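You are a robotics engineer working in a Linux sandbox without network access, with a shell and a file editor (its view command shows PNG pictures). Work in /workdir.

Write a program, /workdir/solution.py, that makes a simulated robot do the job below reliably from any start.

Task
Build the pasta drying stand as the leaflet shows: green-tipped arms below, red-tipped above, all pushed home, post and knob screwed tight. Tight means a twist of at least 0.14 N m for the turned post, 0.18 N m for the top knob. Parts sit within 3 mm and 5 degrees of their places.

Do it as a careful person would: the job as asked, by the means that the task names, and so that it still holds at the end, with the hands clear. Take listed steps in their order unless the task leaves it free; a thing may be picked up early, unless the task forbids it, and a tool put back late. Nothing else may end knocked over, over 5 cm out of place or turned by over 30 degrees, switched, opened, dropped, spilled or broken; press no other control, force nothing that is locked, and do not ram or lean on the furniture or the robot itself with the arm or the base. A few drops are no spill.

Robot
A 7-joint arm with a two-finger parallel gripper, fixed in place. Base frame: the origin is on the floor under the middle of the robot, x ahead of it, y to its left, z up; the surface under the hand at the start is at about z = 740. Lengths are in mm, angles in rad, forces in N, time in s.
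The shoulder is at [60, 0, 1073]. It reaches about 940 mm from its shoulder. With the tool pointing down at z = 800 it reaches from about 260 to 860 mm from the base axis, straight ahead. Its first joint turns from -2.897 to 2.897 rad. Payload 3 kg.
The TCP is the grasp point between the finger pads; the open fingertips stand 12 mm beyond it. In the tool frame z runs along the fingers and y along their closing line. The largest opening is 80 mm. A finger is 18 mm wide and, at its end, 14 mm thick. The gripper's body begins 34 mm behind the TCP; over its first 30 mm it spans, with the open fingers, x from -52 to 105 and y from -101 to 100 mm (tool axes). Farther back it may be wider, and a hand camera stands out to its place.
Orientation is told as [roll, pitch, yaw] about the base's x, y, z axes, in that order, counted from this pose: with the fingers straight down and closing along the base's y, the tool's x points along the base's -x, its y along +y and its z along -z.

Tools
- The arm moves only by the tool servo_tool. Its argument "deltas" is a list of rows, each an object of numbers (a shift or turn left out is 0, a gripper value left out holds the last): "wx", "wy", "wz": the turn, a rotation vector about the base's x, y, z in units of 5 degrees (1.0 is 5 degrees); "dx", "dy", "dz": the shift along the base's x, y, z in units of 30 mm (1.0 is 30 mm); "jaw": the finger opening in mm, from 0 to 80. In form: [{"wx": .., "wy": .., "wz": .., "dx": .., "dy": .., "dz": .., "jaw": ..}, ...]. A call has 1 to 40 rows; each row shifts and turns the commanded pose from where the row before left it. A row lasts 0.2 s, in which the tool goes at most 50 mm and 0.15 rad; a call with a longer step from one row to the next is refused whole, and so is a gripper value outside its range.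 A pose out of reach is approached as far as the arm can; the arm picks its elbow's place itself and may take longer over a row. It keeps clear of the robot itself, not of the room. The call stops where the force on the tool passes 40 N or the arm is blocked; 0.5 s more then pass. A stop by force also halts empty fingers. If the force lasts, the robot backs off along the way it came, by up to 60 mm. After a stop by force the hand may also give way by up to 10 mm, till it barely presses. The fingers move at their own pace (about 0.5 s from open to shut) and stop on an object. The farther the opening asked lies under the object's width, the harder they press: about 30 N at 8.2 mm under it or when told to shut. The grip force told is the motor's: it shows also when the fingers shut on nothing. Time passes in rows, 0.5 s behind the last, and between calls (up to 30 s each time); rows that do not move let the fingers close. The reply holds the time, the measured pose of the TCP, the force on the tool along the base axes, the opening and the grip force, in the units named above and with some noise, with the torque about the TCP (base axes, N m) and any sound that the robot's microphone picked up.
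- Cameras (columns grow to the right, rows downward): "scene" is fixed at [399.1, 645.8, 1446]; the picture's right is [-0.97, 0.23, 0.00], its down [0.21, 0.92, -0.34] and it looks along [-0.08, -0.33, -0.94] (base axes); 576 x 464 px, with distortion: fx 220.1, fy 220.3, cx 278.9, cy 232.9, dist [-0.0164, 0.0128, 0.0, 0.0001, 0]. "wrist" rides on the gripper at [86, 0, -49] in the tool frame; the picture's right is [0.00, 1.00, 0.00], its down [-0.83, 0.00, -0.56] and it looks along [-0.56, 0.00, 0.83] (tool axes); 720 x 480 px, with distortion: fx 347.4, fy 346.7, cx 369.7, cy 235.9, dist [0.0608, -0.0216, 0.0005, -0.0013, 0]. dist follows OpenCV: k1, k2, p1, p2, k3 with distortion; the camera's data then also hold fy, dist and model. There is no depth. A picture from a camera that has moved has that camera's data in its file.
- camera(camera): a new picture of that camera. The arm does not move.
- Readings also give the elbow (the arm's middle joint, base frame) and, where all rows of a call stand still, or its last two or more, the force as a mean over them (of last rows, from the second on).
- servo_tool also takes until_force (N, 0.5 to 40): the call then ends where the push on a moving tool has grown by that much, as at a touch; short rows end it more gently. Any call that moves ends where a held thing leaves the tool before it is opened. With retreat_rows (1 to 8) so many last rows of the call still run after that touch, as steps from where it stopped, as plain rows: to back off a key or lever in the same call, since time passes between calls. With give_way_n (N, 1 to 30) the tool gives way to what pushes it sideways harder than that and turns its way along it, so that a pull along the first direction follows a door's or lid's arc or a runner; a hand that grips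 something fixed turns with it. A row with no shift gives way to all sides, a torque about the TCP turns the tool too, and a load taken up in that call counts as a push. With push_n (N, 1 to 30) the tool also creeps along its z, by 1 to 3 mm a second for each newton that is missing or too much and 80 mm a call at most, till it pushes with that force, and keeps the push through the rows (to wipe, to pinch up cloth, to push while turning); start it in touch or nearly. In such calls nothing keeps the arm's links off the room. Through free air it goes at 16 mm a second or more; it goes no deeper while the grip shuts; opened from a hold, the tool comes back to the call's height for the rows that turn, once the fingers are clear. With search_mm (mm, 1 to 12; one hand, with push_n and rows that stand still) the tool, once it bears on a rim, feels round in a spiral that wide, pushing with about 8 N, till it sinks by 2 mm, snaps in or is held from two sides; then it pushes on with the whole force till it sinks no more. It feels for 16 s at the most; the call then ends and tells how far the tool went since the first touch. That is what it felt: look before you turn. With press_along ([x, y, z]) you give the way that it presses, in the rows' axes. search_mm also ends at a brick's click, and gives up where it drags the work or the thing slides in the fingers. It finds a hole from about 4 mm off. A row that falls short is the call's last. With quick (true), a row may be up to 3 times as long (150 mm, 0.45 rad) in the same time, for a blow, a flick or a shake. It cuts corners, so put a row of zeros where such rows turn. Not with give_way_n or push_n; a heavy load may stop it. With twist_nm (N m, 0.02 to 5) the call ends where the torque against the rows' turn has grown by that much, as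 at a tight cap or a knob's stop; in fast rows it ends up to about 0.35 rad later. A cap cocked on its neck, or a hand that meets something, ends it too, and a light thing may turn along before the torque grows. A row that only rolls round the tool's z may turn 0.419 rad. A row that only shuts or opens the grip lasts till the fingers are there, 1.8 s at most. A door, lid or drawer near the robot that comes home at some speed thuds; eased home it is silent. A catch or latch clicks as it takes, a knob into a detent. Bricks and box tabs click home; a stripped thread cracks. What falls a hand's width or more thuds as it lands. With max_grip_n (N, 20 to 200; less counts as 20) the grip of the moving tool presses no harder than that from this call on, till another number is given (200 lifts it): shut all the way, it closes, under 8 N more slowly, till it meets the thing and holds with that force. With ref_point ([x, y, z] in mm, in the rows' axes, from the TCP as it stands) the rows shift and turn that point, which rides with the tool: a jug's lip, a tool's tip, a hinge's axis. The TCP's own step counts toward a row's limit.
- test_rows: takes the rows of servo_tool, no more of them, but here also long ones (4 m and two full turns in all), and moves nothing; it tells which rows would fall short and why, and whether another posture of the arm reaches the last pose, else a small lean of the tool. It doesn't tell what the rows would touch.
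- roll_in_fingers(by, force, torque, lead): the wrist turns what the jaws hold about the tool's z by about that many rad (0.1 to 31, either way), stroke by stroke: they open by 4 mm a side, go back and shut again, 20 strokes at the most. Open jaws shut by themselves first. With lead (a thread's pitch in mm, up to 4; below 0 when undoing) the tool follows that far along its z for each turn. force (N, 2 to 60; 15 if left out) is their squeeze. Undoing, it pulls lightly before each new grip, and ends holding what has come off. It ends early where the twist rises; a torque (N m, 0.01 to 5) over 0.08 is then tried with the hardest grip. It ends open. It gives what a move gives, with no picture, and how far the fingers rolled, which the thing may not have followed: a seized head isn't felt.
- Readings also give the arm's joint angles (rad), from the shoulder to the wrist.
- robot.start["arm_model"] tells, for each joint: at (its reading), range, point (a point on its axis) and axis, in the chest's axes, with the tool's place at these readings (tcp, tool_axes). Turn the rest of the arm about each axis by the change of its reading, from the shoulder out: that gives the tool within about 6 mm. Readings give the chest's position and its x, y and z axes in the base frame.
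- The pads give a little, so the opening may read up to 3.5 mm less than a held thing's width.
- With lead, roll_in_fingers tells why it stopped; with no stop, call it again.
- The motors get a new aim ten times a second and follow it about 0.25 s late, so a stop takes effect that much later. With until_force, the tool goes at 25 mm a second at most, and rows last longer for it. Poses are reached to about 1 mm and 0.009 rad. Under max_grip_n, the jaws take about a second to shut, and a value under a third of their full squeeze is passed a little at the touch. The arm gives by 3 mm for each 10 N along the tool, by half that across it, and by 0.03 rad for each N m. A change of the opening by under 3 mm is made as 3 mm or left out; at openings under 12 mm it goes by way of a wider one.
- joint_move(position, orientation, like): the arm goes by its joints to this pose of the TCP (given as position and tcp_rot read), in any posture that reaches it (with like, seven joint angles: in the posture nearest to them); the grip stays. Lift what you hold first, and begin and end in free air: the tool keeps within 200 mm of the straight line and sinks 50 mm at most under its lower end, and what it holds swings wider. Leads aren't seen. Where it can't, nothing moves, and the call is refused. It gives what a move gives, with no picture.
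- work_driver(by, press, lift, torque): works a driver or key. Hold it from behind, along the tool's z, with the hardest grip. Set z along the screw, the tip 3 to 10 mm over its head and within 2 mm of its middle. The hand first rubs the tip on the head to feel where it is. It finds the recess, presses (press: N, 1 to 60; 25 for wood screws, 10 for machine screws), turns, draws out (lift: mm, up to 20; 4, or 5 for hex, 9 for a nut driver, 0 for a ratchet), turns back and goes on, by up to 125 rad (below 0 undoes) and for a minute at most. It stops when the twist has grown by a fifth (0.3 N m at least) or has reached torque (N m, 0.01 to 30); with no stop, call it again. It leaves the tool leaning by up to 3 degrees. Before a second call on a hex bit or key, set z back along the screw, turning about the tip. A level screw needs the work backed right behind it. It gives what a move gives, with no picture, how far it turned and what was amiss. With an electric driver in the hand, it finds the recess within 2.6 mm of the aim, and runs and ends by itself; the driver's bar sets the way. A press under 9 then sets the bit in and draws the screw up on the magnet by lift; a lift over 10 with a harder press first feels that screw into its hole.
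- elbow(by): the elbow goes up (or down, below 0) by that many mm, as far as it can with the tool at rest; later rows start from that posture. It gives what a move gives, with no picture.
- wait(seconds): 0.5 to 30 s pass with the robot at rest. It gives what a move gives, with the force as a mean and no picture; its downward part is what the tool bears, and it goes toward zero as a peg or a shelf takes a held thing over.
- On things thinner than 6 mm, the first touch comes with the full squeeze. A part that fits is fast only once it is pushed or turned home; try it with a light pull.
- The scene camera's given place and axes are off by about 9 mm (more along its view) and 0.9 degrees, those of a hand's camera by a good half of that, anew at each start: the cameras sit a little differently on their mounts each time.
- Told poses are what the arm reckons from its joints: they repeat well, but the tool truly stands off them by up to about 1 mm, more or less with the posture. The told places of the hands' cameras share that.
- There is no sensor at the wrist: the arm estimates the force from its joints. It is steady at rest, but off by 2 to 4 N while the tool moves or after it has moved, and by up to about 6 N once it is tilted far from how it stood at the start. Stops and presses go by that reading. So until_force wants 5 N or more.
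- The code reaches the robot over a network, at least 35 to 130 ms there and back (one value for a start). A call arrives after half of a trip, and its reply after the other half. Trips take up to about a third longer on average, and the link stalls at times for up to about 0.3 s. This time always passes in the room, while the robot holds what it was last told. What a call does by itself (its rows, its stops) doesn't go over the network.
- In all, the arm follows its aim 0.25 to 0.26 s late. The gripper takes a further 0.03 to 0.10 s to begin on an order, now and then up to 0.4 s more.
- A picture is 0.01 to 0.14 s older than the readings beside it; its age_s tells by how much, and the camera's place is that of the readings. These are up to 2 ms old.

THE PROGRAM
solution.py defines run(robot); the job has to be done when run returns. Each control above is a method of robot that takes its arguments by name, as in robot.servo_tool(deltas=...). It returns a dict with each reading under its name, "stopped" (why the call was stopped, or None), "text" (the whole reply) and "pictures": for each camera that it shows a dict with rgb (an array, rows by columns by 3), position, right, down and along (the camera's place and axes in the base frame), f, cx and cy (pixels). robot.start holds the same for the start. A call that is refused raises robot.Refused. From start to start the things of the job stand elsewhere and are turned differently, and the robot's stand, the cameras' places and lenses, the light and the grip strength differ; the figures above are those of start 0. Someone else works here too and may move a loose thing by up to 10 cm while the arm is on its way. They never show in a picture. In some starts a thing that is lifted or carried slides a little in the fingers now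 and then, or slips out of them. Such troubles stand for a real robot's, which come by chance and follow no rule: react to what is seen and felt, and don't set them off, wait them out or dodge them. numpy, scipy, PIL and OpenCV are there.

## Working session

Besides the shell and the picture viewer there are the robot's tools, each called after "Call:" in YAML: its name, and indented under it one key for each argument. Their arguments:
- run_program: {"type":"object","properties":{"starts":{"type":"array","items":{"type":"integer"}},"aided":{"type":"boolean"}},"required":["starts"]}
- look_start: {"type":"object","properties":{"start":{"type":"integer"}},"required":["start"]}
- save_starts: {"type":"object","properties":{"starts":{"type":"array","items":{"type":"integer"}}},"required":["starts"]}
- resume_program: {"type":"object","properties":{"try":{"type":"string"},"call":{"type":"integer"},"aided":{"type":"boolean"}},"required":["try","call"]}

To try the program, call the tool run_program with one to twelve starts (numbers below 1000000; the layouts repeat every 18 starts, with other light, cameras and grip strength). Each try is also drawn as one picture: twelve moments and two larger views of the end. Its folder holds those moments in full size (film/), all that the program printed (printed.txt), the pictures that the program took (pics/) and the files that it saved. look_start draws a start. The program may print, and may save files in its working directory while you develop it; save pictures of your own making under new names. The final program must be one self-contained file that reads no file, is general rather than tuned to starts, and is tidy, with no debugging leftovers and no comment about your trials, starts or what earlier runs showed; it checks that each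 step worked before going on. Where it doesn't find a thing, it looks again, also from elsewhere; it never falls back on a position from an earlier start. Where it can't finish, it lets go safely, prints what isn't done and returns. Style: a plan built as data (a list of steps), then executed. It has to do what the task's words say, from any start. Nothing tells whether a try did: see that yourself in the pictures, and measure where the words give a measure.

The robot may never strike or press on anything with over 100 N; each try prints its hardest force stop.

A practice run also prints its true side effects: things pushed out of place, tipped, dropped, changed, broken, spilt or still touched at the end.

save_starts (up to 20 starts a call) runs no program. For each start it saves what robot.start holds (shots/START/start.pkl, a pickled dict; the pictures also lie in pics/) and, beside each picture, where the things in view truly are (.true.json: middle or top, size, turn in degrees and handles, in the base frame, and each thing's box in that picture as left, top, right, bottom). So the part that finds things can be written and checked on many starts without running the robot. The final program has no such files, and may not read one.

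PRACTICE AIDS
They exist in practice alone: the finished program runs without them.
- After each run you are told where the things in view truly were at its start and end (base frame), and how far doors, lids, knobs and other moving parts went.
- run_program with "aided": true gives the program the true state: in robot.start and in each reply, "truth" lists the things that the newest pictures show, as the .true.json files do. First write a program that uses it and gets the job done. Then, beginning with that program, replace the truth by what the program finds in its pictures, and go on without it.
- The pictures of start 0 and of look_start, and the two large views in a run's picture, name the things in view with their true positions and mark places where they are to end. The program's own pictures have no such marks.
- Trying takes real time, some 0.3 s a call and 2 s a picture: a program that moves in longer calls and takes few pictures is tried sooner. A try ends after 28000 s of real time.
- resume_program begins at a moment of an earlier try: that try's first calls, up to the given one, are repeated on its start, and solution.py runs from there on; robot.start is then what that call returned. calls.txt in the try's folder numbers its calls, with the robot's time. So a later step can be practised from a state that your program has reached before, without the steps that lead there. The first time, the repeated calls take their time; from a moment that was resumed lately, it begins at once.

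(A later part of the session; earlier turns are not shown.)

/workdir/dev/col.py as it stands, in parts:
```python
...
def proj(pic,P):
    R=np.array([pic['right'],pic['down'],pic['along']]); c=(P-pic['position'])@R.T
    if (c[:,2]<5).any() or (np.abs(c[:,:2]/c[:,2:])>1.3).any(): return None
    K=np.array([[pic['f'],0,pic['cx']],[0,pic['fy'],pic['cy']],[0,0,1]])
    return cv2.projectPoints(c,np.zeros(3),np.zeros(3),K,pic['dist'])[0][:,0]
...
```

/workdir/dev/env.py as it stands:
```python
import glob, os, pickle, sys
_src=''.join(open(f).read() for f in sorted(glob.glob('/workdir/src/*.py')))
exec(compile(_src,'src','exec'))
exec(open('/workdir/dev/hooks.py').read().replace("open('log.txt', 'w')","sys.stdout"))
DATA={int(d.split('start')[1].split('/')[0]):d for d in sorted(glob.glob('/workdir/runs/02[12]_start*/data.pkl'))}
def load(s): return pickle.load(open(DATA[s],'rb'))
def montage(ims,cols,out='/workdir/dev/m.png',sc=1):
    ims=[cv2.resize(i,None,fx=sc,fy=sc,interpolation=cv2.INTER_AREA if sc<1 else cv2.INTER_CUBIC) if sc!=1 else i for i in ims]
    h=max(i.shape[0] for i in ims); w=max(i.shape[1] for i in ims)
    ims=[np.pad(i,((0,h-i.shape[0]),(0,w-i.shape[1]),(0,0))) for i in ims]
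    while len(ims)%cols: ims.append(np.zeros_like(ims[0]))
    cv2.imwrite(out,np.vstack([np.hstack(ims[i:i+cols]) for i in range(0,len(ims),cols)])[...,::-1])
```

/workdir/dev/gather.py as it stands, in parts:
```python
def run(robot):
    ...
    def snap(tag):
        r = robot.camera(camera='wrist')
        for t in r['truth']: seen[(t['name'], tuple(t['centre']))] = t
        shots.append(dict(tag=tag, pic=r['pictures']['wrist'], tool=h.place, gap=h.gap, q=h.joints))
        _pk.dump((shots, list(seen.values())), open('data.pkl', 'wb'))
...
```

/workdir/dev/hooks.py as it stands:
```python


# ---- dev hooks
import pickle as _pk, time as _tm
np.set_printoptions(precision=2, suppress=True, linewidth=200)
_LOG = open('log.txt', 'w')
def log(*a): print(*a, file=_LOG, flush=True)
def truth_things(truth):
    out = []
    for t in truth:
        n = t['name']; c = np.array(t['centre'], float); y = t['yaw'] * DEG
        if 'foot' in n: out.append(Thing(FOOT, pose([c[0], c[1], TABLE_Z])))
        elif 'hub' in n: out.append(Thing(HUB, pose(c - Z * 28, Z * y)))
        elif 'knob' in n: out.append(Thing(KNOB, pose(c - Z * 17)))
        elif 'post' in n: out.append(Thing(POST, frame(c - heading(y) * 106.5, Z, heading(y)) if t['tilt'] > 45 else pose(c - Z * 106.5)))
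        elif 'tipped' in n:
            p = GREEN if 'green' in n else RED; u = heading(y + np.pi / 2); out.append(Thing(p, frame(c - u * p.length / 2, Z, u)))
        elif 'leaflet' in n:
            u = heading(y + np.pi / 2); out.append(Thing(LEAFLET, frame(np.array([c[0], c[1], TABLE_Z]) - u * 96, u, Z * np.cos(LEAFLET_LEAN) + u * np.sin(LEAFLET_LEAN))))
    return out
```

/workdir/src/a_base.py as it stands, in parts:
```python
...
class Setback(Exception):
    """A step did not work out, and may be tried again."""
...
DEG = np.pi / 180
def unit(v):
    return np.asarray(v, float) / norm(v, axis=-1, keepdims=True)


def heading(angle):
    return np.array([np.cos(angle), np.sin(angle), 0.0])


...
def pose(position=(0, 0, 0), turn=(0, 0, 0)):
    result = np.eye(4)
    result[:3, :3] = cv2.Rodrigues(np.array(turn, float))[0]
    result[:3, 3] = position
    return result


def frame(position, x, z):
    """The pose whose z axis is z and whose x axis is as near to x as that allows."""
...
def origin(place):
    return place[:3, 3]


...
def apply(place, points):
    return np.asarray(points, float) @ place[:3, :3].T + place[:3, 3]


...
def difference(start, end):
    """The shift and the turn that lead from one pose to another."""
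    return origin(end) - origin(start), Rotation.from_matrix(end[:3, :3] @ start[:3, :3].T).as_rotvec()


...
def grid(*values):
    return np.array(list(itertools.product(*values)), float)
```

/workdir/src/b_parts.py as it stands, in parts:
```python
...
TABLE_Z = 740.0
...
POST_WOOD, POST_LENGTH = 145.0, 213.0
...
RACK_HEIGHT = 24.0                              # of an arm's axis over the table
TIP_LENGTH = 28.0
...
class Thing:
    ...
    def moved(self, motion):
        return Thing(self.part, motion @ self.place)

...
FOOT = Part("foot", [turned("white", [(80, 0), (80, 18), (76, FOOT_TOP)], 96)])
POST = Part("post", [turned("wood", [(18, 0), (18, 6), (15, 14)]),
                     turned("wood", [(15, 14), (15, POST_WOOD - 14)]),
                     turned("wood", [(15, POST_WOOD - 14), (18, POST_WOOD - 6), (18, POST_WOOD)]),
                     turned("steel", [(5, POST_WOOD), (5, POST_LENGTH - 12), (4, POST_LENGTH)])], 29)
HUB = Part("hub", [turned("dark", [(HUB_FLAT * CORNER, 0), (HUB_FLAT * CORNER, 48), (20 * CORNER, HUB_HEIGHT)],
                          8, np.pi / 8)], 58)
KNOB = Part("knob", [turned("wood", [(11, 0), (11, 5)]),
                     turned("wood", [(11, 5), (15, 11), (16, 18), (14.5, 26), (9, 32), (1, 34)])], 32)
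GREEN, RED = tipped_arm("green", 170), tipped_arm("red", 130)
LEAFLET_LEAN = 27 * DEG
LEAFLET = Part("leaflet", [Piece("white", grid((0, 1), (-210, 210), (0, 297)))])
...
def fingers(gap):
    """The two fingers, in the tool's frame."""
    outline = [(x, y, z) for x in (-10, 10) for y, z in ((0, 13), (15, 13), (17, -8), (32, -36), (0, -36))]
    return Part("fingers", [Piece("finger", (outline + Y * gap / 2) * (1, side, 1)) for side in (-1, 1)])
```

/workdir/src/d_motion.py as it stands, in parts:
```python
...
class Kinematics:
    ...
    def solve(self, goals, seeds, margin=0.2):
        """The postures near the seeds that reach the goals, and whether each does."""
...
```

View /workdir/dev/m.png

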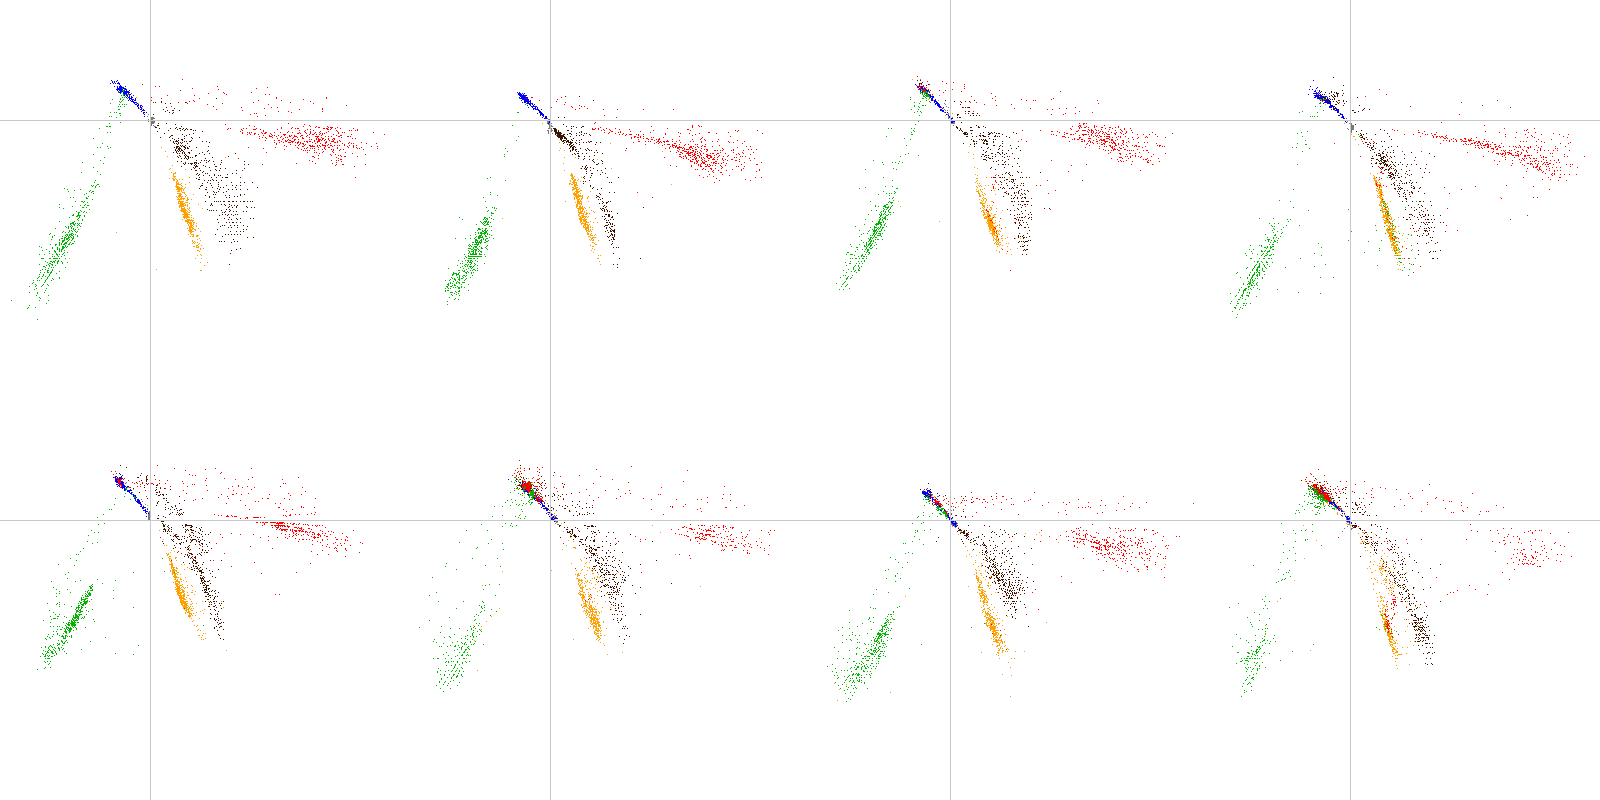

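```bash
cd /workdir && cat > src/c_vision.py <<'EOF'
# ------------------------------------------------------------------------------------- vision

def ramp(values, zero, one):
    return np.clip((values - zero) / (one - zero), 0, 1)


def sample(image, pixels):
    """The image at a two-dimensional array of (column, row) places."""
    return cv2.remap(image, pixels.astype(np.float32), None, cv2.INTER_LINEAR, borderMode=cv2.BORDER_REPLICATE)


def materials(rgb):
    """For each material, how much each pixel looks like it."""
    smooth = cv2.GaussianBlur(rgb, (0, 0), 0.8)
    red, green, blue = np.log(smooth + 8).transpose(2, 0, 1)
    tint, hue = np.hypot(red - green, green - blue), np.degrees(np.arctan2(green - blue, red - green))
    table = ramp(blue - red, 0.05, 0.16) * ramp(green - red, -0.05, 0.02)
    level = np.median(smooth[..., 1][table > 0.5]) if table.mean() > 0.02 else np.median(smooth[..., 1])
    light = smooth[..., 1] / level
    maps = {"table": table,
            "white": ramp(tint, 0.15, 0.07) * (0.5 * ramp(light, 0.2, 0.5) + 0.5 * ramp(light, 1.0, 1.5)),
            "wood": ramp(tint, 0.18, 0.3) * ramp(hue + 16 * ramp(light, 0.3, 0.9), 48, 58) * ramp(hue, 95, 80),
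            "red": ramp(tint, 0.4, 0.65) * ramp(np.abs(hue), 27, 18),
            "green": ramp(tint, 0.25, 0.45) * ramp(np.abs(hue - 132), 35, 22)}
    brown = ramp(red - blue, 0.02, 0.14) * ramp(light, 1.1, 0.7)
    maps["dark"] = np.maximum(brown, ramp(light, 0.2, 0.1)) * (1 - maps["wood"]) * (1 - maps["red"] * ramp(light, 0.1, 0.2)) * (1 - maps["green"])
    maps["steel"] = 1 - table
    return {name: values.astype(np.float32) for name, values in maps.items()}


class View:
    """One picture of the hand's camera."""

    def __init__(self, picture, eyes, tool, hand_things):
        self.eyes, self.tool, self.hand_things = eyes, tool, hand_things
        self.told = frame(picture["position"], picture["right"], picture["along"])
        self.focal = np.array([picture["f"], picture.get("fy", picture["f"])])
        self.centre = np.array([picture["cx"], picture["cy"]])
        self.distortion = picture.get("dist", np.zeros(5))
        self.rgb = picture["rgb"].astype(np.float32)
        self.maps = materials(self.rgb * eyes.balance)

    @property
    def camera(self):
        return self.told @ self.eyes.mount

    def pixels(self, local):
        """Where points, given in the camera's frame, show; far outside for those out of view."""
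        flat = local[..., :2] / np.maximum(local[..., 2:], 1e-3)
        flat = flat / np.maximum(norm(flat, axis=-1, keepdims=True) / 1.6, 1)
        (x, y), square = np.moveaxis(flat, -1, 0), (flat ** 2).sum(axis=-1)
        k1, k2, p1, p2, k3 = self.distortion
        scale = 1 + square * (k1 + square * (k2 + square * k3)) + 2 * p1 * y + 2 * p2 * x
        return np.stack([x * scale + p2 * square, y * scale + p1 * square], axis=-1) * self.focal + self.centre

    def project(self, points):
        return self.pixels(apply(inv(self.camera), points))

    def shows(self, pixels, border=0):
        return ((pixels >= border) & (pixels <= np.array(self.rgb.shape[1::-1]) - 1 - border)).all(axis=-1)

    def cover(self, things):
        """The pixels that the things hide."""
        mask = np.zeros(self.rgb.shape[:2], np.uint8)
        for thing in things:
            for piece in thing.part.pieces:
                hull = cv2.convexHull(self.project(apply(thing.place, piece.points)).astype(np.int32))
                cv2.fillConvexPoly(mask, hull, 1)
        return cv2.dilate(mask, np.ones((7, 7))).astype(np.float32)

    def outline(self, thing, piece, bodies):
        """Points on the piece's outline that nothing hides, and the outward normals in the picture."""
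        camera = self.camera
        local = apply(inv(camera) @ thing.place, piece.points)
        local = local[local[:, 2] > 5]
        if len(local) < 4:
            return np.zeros((0, 3)), np.zeros((0, 2))
        flat = local[:, :2] / local[:, 2:]
        loop = cv2.convexHull(flat.astype(np.float32), returnPoints=False).ravel()
        loop = np.r_[loop, loop[0]]
        arc = np.r_[0, np.cumsum(norm(np.diff(flat[loop], axis=0), axis=1))] * self.focal[0]
        steps = np.arange(1, arc[-1] - 1, max(3, arc[-1] / 300))
        rays = np.column_stack([flat, 1 / local[:, 2]])[loop]
        here, ahead = (np.column_stack([np.interp(s, arc, values) for values in rays.T]) for s in (steps, steps + 0.5))
        here, ahead = (np.column_stack([r[:, :2], np.ones(len(r))]) / r[:, 2:] for r in (here, ahead))
        keep = self.shows(self.pixels(here), 5)
        points, tangents = apply(camera, here[keep]), self.pixels(ahead[keep]) - self.pixels(here[keep])
        keep = np.ones(len(points), bool)
        for other, body in bodies:
            if body is not piece or other is not thing:
                back = inv(other.place)
                entry = body.entry(apply(back, origin(camera)), apply(back, points))
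                keep &= entry > (1e6 if body.material in (piece.material, "finger") else 0.995)
        return points[keep], unit(tangents[keep])[:, ::-1] * (1, -1)

    def edges(self, points, normals, material, reach):
        """How far along each normal the material ends, in pixels, and how clear that edge is.

        With a reach (mm) the edge is sought that far by colour; without, close by and exactly."""
        local = apply(inv(self.camera), points)
        spans = np.clip(reach * self.focal[0] / local[:, 2], 2.5, 60)[:, None]
        ticks = np.arange(-np.ceil(spans.max()) - 4, np.ceil(spans.max()) + 4.1, 0.5)
        places = self.pixels(local)[:, None] + ticks[:, None] * normals[:, None]
        likeness = cv2.blur(sample(self.maps[material], places), (5, 1))
        drop = likeness[:, :-12] - likeness[:, 12:]
        colours = cv2.GaussianBlur(sample(self.rgb, places), (5, 1), 1.0)
        slope = norm(colours[:, 7:-5] - colours[:, 5:-7], axis=2)
        ticks, rows = ticks[6:-6], np.arange(len(points))
        if material == "steel":
            drop = np.maximum(drop, 0.3)
        cue = slope if reach == 0 else drop * (1 + ramp(slope, 0, 40))
        best = np.argmax(cue * (np.abs(ticks) <= spans) * (1 - 0.4 * (ticks / spans) ** 2), axis=1).clip(1, len(ticks) - 2)
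        before, peak, after = (cue[rows, best + k] for k in (-1, 0, 1))
        offsets = ticks[best] + 0.5 * np.clip((after - before) / np.maximum(2 * (2 * peak - before - after), 1e-6), -0.5, 0.5)
        clarity = ramp(drop[rows, best], 0.05, 0.3) * ramp(slope[rows, best], 2, 10)
        return offsets, clarity * self.shows(places[rows, best + 6], 3)


@dataclass
class Fit:
    motion: np.ndarray      # takes the things from where they were thought to be to where they are
    support: dict           # by material: the share of the outline that lies on an edge
    seen: int               # how many outline points were in view

    @property
    def quality(self):
        return np.mean(list(self.support.values())) if self.support else 0.0


class Eyes:
    """Finds and measures things with the hand's camera, whose mount it also calibrates."""

    def __init__(self, robot, hand):
        self.robot, self.hand = robot, hand
        self.mount = np.eye(4)
        self.balance = np.ones(3, np.float32)

    def look(self):
        hand = self.hand
        picture = self.robot.camera(camera="wrist")["pictures"]["wrist"]
        things = [Thing(fingers(hand.gap), hand.place)] + ([hand.held.moved(hand.place)] if hand.held else [])
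        return View(picture, self, hand.place, things)

    def fit(self, views, things, basis, spread, reach=10.0, hiders=(), mount_spread=(0,) * 6):
        """Moves the things as one body till their outlines lie on the edges in the views.

        The spreads are the expected shifts and turns of the things, along the axes of basis, and
        of the camera on its mount; reach is how far the edges may be from where they are expected."""
        spread = np.r_[spread, mount_spread] * np.tile(np.repeat([1, DEG], 3), 2)
        state, mount = np.zeros(12), self.mount
        for share in (1, 1, 0.6, 0.35, 0.2, 0.1, 0, 0, 0):
            motion = basis @ pose(*(state * spread)[:6].reshape(2, 3)) @ inv(basis)
            rows, offsets, clarity, kinds = self.measure(views, [thing.moved(motion) for thing in things],
                                                         motion @ basis, reach * share, hiders)
            if len(offsets) < 12:
                self.mount = mount
                return Fit(np.eye(4), {}, 0)
            rows, change = rows * spread, np.zeros(12)
            weight = clarity * min(1, 150 * len(views) / len(offsets))
            for width in (8, 4, 2, 1) if share else (2, 1, 1):
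                misses = (offsets - rows @ change) / (width * (0.6 + reach * share / 5))
                weighted = rows.T * (weight / (1 + misses ** 2) ** 2)
                change = np.linalg.solve(weighted @ rows + np.eye(12), weighted @ offsets - state)
            state += change
            self.mount = mount @ pose(*(state * spread)[6:].reshape(2, 3))
        on_edge = clarity * ramp(np.abs(offsets - rows @ change), 2.0, 1.0)
        support = {kind: on_edge[kinds == kind].mean() for kind in set(kinds) if (kinds == kind).sum() > 7}
        return Fit(basis @ pose(*(state * spread)[:6].reshape(2, 3)) @ inv(basis), support, len(offsets))

    @staticmethod
    def measure(views, things, basis, reach, hiders):
        """For each outline point: how it moves with the things and the mount, and where its edge is."""
        found = [(np.zeros((0, 12)), [], [], [])]
        parts = [thing.part for thing in things]
        for view in views:
            around = things + list(hiders) + [thing for thing in view.hand_things if thing.part not in parts]
            bodies = [(thing, piece) for thing in around for piece in thing.part.pieces]
            for thing, piece in bodies[:sum(len(part.pieces) for part in parts)]:
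                points, normals = view.outline(thing, piece, bodies)
                if len(points):
                    local = apply(inv(view.camera), points)
                    pull = np.column_stack([((view.pixels(local + step / 100) - view.pixels(local)) * normals).sum(axis=1) * 100
                                            for step in np.eye(3)])
                    turned_pull = pull @ view.camera[:3, :3].T @ basis[:3, :3]
                    rows = np.hstack([turned_pull, np.cross(apply(inv(basis), points), turned_pull),
                                      -pull, -np.cross(local, pull)])
                    found.append((rows, *view.edges(points, normals, piece.material, reach), [piece.material] * len(points)))
        return [np.concatenate(column) for column in zip(*found)]


def ring(radius, count=16):
    return np.array([heading(a)[:2] * radius for a in np.arange(count) * 2 * np.pi / count])


def strip(first, last, *sides):
    return grid(np.linspace(first, last, 2 + int(abs(last - first) / 12)), sides)


class Chart:
    """The views joined into a map of the materials in a level plane."""

    CELL = 2.5

    def __init__(self, views, height, centre, radius, hiders=()):
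        self.corner = centre[:2] - radius
        ticks = np.arange(0, 2 * radius, self.CELL)
        points = np.stack(np.broadcast_arrays(self.corner[0] + ticks, self.corner[1] + ticks[:, None], height), axis=-1)
        self.maps, total = dict.fromkeys(views[0].maps, 0), 1e-9
        for view in views:
            pixels = view.project(points)
            steepness = np.abs(unit(points - origin(view.camera))[..., 2])
            weight = view.shows(pixels) * (1 - sample(view.cover([*view.hand_things, *hiders]), pixels)) * steepness ** 12
            self.maps = {name: values + weight * sample(view.maps[name], pixels) for name, values in self.maps.items()}
            total = total + weight
        self.maps = {name: (values / total).astype(np.float32) for name, values in self.maps.items()}

    def table(self):
        """The outline of the table top."""
        mask = cv2.morphologyEx((self.maps["table"] > 0.5).astype(np.uint8), cv2.MORPH_CLOSE, np.ones((5, 5)))
        mask = cv2.morphologyEx(mask, cv2.MORPH_OPEN, np.ones((9, 9)))
        patches = cv2.findContours(mask, cv2.RETR_EXTERNAL, cv2.CHAIN_APPROX_SIMPLE)[0]
        if not patches:
            raise Setback("the table is not in view")
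        hull = cv2.convexHull(max(patches, key=cv2.contourArea))
        return (hull * self.CELL + self.corner).astype(np.float32)

    def matches(self, pattern, turns, table, count, apart):
        """The best places and turns for a pattern, a list of (material, present or not, points)."""
        inside = np.zeros(self.maps["table"].shape, np.uint8)
        cv2.fillConvexPoly(inside, ((table - self.corner) / self.CELL).astype(np.int32), 1)
        seeds = np.argwhere((self.maps[pattern[0][0]] > 0.4) & (inside > 0))[:, ::-1]
        seeds = seeds[::1 + len(seeds) // 6000]
        if not len(seeds):
            return []
        scores = np.ones((len(turns), len(seeds)))
        for index, turn in enumerate(turns):
            for material, present, points in pattern:
                share = sample(self.maps[material], seeds[:, None] + points @ pose(turn=Z * turn)[:2, :2].T / self.CELL).mean(axis=1)
                scores[index] *= share if present else 1 - share
        best, turn, found = scores.max(axis=0), np.asarray(turns)[scores.argmax(axis=0)], []
        places = seeds * self.CELL + self.corner
        while len(found) < count and best.max() > 0.2:
            index = best.argmax()
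            found.append((places[index], turn[index], best[index]))
            best = np.where(norm(places - places[index], axis=1) < apart, 0, best)
        return found


def arm_pattern(part):
    shaft = (-25, 25 - part.length)
    return [(part.pieces[1].material, True, strip(-8, 8, 0)), ("wood", True, strip(*shaft, 0)),
            ("wood", False, strip(*shaft, -13, 13))]


# For each part: its pattern from above, the turns to try, and its pose relative to the pattern.
ALL_ROUND = np.arange(0, 360, 4) * DEG
LOOKS = {
    LEAFLET: ([("white", True, strip(0, 10, *range(-195, 196, 30))), ("table", True, strip(-35, -22, *range(-195, 196, 30))),
               ("white", False, strip(-5, 10, -245, -230)), ("white", False, strip(-5, 10, 230, 245))],
              ALL_ROUND, pose(-X * 10, Y * LEAFLET_LEAN)),
    FOOT: ([("white", True, np.vstack([ring(30), ring(66)])), ("white", False, ring(94))], [0], pose()),
    POST: ([("wood", True, strip(-60, 60, -9, 0, 9)), ("wood", False, strip(-60, 60, -28, 28)),
            ("wood", False, grid((-92, 92), (-10, 10)))], ALL_ROUND, frame((-POST_WOOD / 2, 0, 18), Z, X)),
    HUB: ([("dark", True, np.vstack([ring(12), ring(22)])), ("dark", False, ring(50)), ("wood", False, ring(22))], [0], pose()),
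    KNOB: ([("wood", True, np.vstack([ring(4), ring(10)])), ("wood", False, ring(26))], [0], pose()),
    **{part: (arm_pattern(part), ALL_ROUND, frame((TIP_LENGTH / 2 - part.length, 0, RACK_HEIGHT), Z, X)) for part in (GREEN, RED)}}


EOF
cat > dev/t_find.py <<'EOF'
exec(open('/workdir/dev/env.py').read())
import time
def mkviews(shots,eyes): return [View(s['pic'],eyes,s['tool'],[Thing(fingers(s['gap']),s['tool'])]) for s in shots]
def draw(view,things,im=None,col=(255,255,0)):
    im=view.rgb.astype(np.uint8).copy() if im is None else im
    bodies=[(t,p) for t in things+view.hand_things for p in t.part.pieces]
    for t in things:
        for p in t.part.pieces:
            P,n=view.outline(t,p,bodies)
            if len(P):
                for u in view.project(P): cv2.circle(im,tuple(int(round(x)) for x in u),0,col)
    return im
if __name__=='__main__':
  ims=[]
  for s in DATA:
    shots,truth=load(s); T=truth_things(truth); eyes=Eyes(None,None); V=mkviews(shots[:3],eyes); t0=time.time()
    ch=Chart(V,TABLE_Z+20,np.array([60,0.]),1100); table=ch.table(); hid=[]
    print('== start',s)
    for part,n in ((LEAFLET,3),(FOOT,3),(POST,3),(HUB,3),(KNOB,3),(GREEN,6),(RED,6)):
        pat,turns,rel=LOOKS[part]; out=''
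        for xy,turn,sc in ch.matches(pat,turns,table,n,{LEAFLET:100,FOOT:80,POST:80,HUB:40}.get(part,20)):
            th=Thing(part,pose([*xy,TABLE_Z],Z*turn)@rel)
            e=min([norm(th.middle-t.middle) for t in T if t.part is part]+[999]); out+=f' {sc:.2f}/{e:.0f}'
            if part is LEAFLET and not hid: hid=[th]
        print(part.name[:5],out,end=' |')
        if part is LEAFLET: ch0=ch; ch=Chart(V,TABLE_Z+20,np.array([60,0.]),1100,hid)
    print(' t=%.1f'%(time.time()-t0))
    m=ch0.maps; im=m['table'][...,None]*[0,0,120]+m['white'][...,None]*[255,255,255]+m['wood'][...,None]*[255,170,0]+m['red'][...,None]*[255,0,0]+m['green'][...,None]*[0,255,0]+m['dark'][...,None]*[120,0,120]
    im=im.clip(0,255).astype(np.uint8); cv2.polylines(im,[((table-ch.corner)/ch.CELL).astype(np.int32)],True,(0,255,255)); ims.append(im[300:860,360:840])
  montage(ims,4)
EOF
python3 dev/t_find.py
```

```text
== start 0
leafl  0.50/177 0.50/151 0.43/19 |foot  1.00/11 0.32/69 0.31/79 |post  1.00/9 0.71/219 0.66/164 |hub  0.93/2 0.40/39 0.35/42 |knob  0.99/7 0.83/314 0.80/195 |green  0.96/7 0.93/4 0.90/5 0.88/4 |red-t  0.98/4 0.94/3 0.94/2 0.94/4 | t=1.5
== start 15
leafl  0.98/15 0.61/161 0.60/99 |foot  0.99/8 0.31/75 0.31/74 |post  1.00/3 0.70/206 0.59/247 |hub  0.69/5 0.29/41 0.29/884 |knob  0.99/8 0.83/451 0.82/399 |green  0.88/5 0.65/5 0.65/4 0.63/5 |red-t  0.90/5 0.85/4 0.83/4 0.82/4 | t=1.4
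== start 16
leafl  0.79/98 0.72/16 0.63/172 |foot  1.00/2 0.31/78 0.30/81 |post  0.99/76 0.67/367 0.66/451 |hub  0.98/17 0.54/408 0.50/452 |knob  1.00/2 0.80/289 0.80/221 |green  0.83/7 0.81/8 0.81/7 0.80/8 |red-t  1.00/9 1.00/11 1.00/12 1.00/9 | t=1.3
== start 17
leafl  0.82/45 0.48/191 0.47/136 |foot  0.99/8 0.33/89 0.30/86 |post  1.00/13 0.63/237 0.54/110 |hub  0.76/6 0.43/450 0.42/35 |knob  0.97/9 0.83/369 0.81/395 |green  0.73/6 0.58/6 0.54/6 0.48/9 |red-t  0.39/8 0.33/10 0.30/27 0.28/10 | t=1.4
== start 2
leafl  0.87/15 0.73/103 0.61/148 |foot  1.00/5 0.34/417 0.31/76 |post  0.99/5 0.69/434 0.63/334 |hub  0.94/6 0.76/182 0.36/233 |knob  0.99/5 0.83/260 0.76/330 |green  0.97/1 0.95/3 0.80/4 0.75/3 |red-t  0.54/2 0.49/1 0.45/4 0.44/4 | t=1.3
== start 6
leafl  0.62/14 0.57/140 0.56/177 |foot  1.00/14 0.32/260 0.32/88 |post  0.96/20 0.64/216 0.59/131 |hub  0.78/11 0.41/607 0.41/418 |knob  0.95/8 0.82/86 0.80/148 |green  1.00/11 0.99/12 0.99/13 0.99/13 |red-t  0.69/9 0.67/9 0.66/13 0.66/7 | t=1.2
== start 7
leafl  1.00/6 0.63/96 0.61/102 |foot  1.00/4 0.31/77 0.31/81 |post  1.00/12 0.72/218 0.72/106 |hub  0.91/17 0.38/306 0.35/324 |knob  1.00/9 0.82/141 0.81/152 |green  0.97/15 0.94/15 0.92/14 0.90/15 |red-t  0.98/7 0.95/9 0.95/7 0.95/7 | t=1.2
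== start 8
leafl  0.80/57 0.61/156 0.48/120 |foot  0.98/10 0.50/193 0.37/257 |post  0.95/72 0.74/102 0.62/175 |hub  0.92/24 0.33/256 0.32/295 |knob  0.96/17 0.78/246 0.76/411 |green  0.86/20 0.66/20 0.66/19 0.61/19 |red-t  0.98/20 0.91/19 0.84/17 0.84/18 | t=1.3
```

View /workdir/dev/m.png

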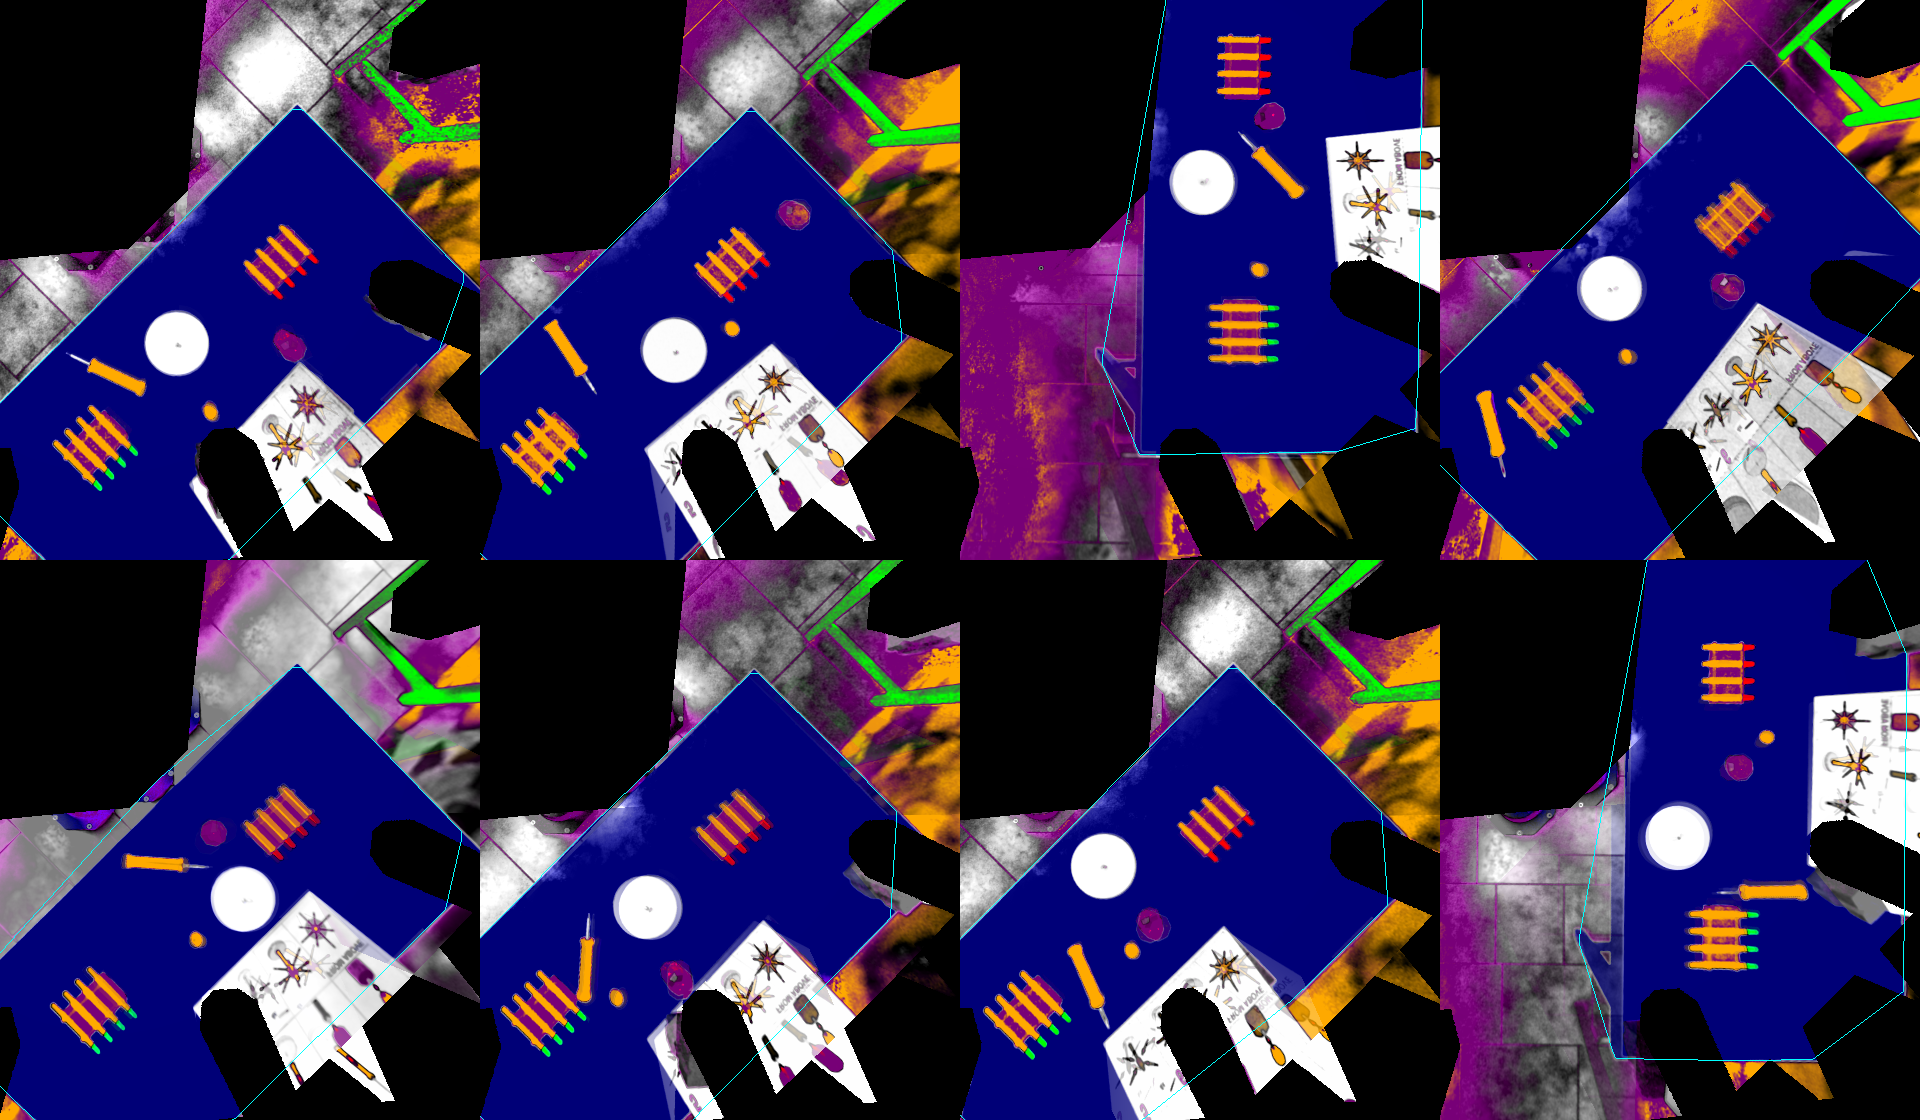

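```bash
cd /workdir && cat > dev/t_cal.py <<'EOF'
__name__='x'; exec(open('/workdir/dev/t_find.py').read())
def calib(s,zfree=0,use=slice(0,9)):
    shots,truth=load(s); T=truth_things(truth); eyes=Eyes(None,None); V=mkviews(shots,eyes)
    foot=next(t for t in T if t.part is FOOT).moved(pose([5,-6,0]))
    for reach in (25,6):
        f=eyes.fit(V[use],[foot],foot.place,(20,20,zfree,0,0,0),reach,mount_spread=(6,6,6,.8,.8,.8)); foot=foot.moved(f.motion)
    return eyes,V,T,foot,f
def resid(eyes,views,things,hiders=()):
    return eyes.measure(views,things,things[0].place,0,hiders)
if sys.argv[1:]==['go']:
  ims=[]
  for s in DATA:
    t0=time.time(); eyes,V,T,foot,f=calib(s); tf=next(t for t in T if t.part is FOOT)
    sh,tu=difference(np.eye(4),eyes.mount)
    per=[]
    for v in V[3:9]:
        g=eyes.fit([v],[foot],foot.place,(5,5,0,0,0,0),3); r,o,c,k=resid(eyes,[v],[foot.moved(g.motion)]); per.append('%.1f,%.1f/%.2f'%(*(origin(g.motion@foot.place)-origin(foot.place))[:2],np.median(o[c>.5])))
    print(s,'err',origin(foot.place)-origin(tf.place),'mount',sh,tu/DEG,'q %.2f'%f.quality,' '.join(per),'t=%.1f'%(time.time()-t0))
    e2,_,_,f2,_=calib(s,5); print('     zfree',origin(f2.place)-origin(tf.place),difference(np.eye(4),e2.mount)[0])
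    if s in (0,15):
        for v in (V[3],V[8]): ims.append(draw(v,[foot])[60:350,190:520])
  montage(ims,2,sc=2.5)
EOF
python3 dev/t_cal.py go
```

```text
0 err [0.13 0.49 0.  ] mount [-3.79 -1.42 -3.32] [-0.5   0.66  0.09] q 0.89 -0.1,0.1/-0.08 0.3,-0.1/-0.05 0.2,-0.0/-0.16 0.0,0.0/0.01 -0.3,-0.4/-0.16 0.0,-0.0/-0.04 t=0.6
     zfree [0.13 0.49 2.88] [-3.73  0.4  -5.73]
15 err [0.14 0.47 0.  ] mount [ 0.29 -2.98 -1.29] [-0.39 -0.46  0.13] q 0.93 -0.1,0.1/-0.33 -0.1,0.0/-0.10 0.3,0.0/-0.15 0.1,0.0/0.19 -0.3,0.5/-0.04 0.1,-0.2/-0.04 t=0.5
     zfree [0.14 0.47 0.38] [ 0.29 -2.72 -1.61]
16 err [0.37 0.56 0.  ] mount [ 4.7  -7.43  5.7 ] [-0.79 -0.19  0.67] q 0.89 -0.1,0.1/-0.07 -0.9,-0.8/-0.20 0.3,-0.3/0.04 0.2,0.0/0.25 -0.5,-0.2/-0.18 0.2,-1.0/0.03 t=0.5
     zfree [0.38 0.58 3.6 ] [ 4.67 -4.93  2.65]
17 err [-0.08  0.73  0.  ] mount [1.35 1.44 8.97] [-0.72  0.35  0.11] q 0.89 -0.1,0.1/-0.15 0.5,-0.3/-0.06 0.9,0.2/-0.03 0.0,0.0/0.06 -0.2,-0.1/-0.12 0.0,-0.1/0.00 t=0.5
     zfree [-0.08  0.74  4.2 ] [1.38 4.41 5.43]
2 err [0.01 0.01 0.  ] mount [ 0.23 -1.88  8.81] [-0.5   0.04  0.51] q 0.88 0.1,0.1/0.10 -0.1,-0.5/-0.08 0.2,0.1/-0.07 -0.1,-0.0/-0.10 -1.3,0.2/-0.01 0.0,0.2/0.10 t=0.5
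     zfree [0.01 0.02 3.87] [0.23 0.69 5.6 ]
6 err [-0.21 -0.64  0.  ] mount [-5.09 -6.93 -9.78] [ 0.11 -0.31 -0.26] q 0.89 -0.1,-0.0/0.05 0.5,0.0/-0.04 0.4,0.0/-0.11 -0.0,0.1/-0.05 -0.5,-0.6/-0.10 0.1,-0.0/-0.12 t=0.5
     zfree [-0.22 -0.63  5.93] [ -5.1   -3.07 -14.76]
7 err [0.73 0.12 0.  ] mount [ 0.73 -6.85  4.8 ] [-0.16  0.25  0.12] q 0.96 -0.1,0.0/-0.04 0.8,0.2/0.11 0.4,0.1/0.01 0.0,0.0/0.17 0.3,-0.4/-0.32 -0.1,-0.1/-0.20 t=0.5
     zfree [0.74 0.13 2.01] [ 0.73 -5.42  3.1 ]
8 err [ 0.86 -0.15  0.  ] mount [-7.77 -6.44 -6.28] [ 0.6  -0.24  0.58] q 0.92 -0.0,-0.1/-0.05 0.2,-0.3/0.03 0.7,0.3/0.02 -0.2,0.0/-0.04 0.3,0.6/-0.38 0.0,0.0/-0.08 t=0.5
     zfree [ 0.86 -0.13  3.28] [-7.8  -4.11 -9.05]
```

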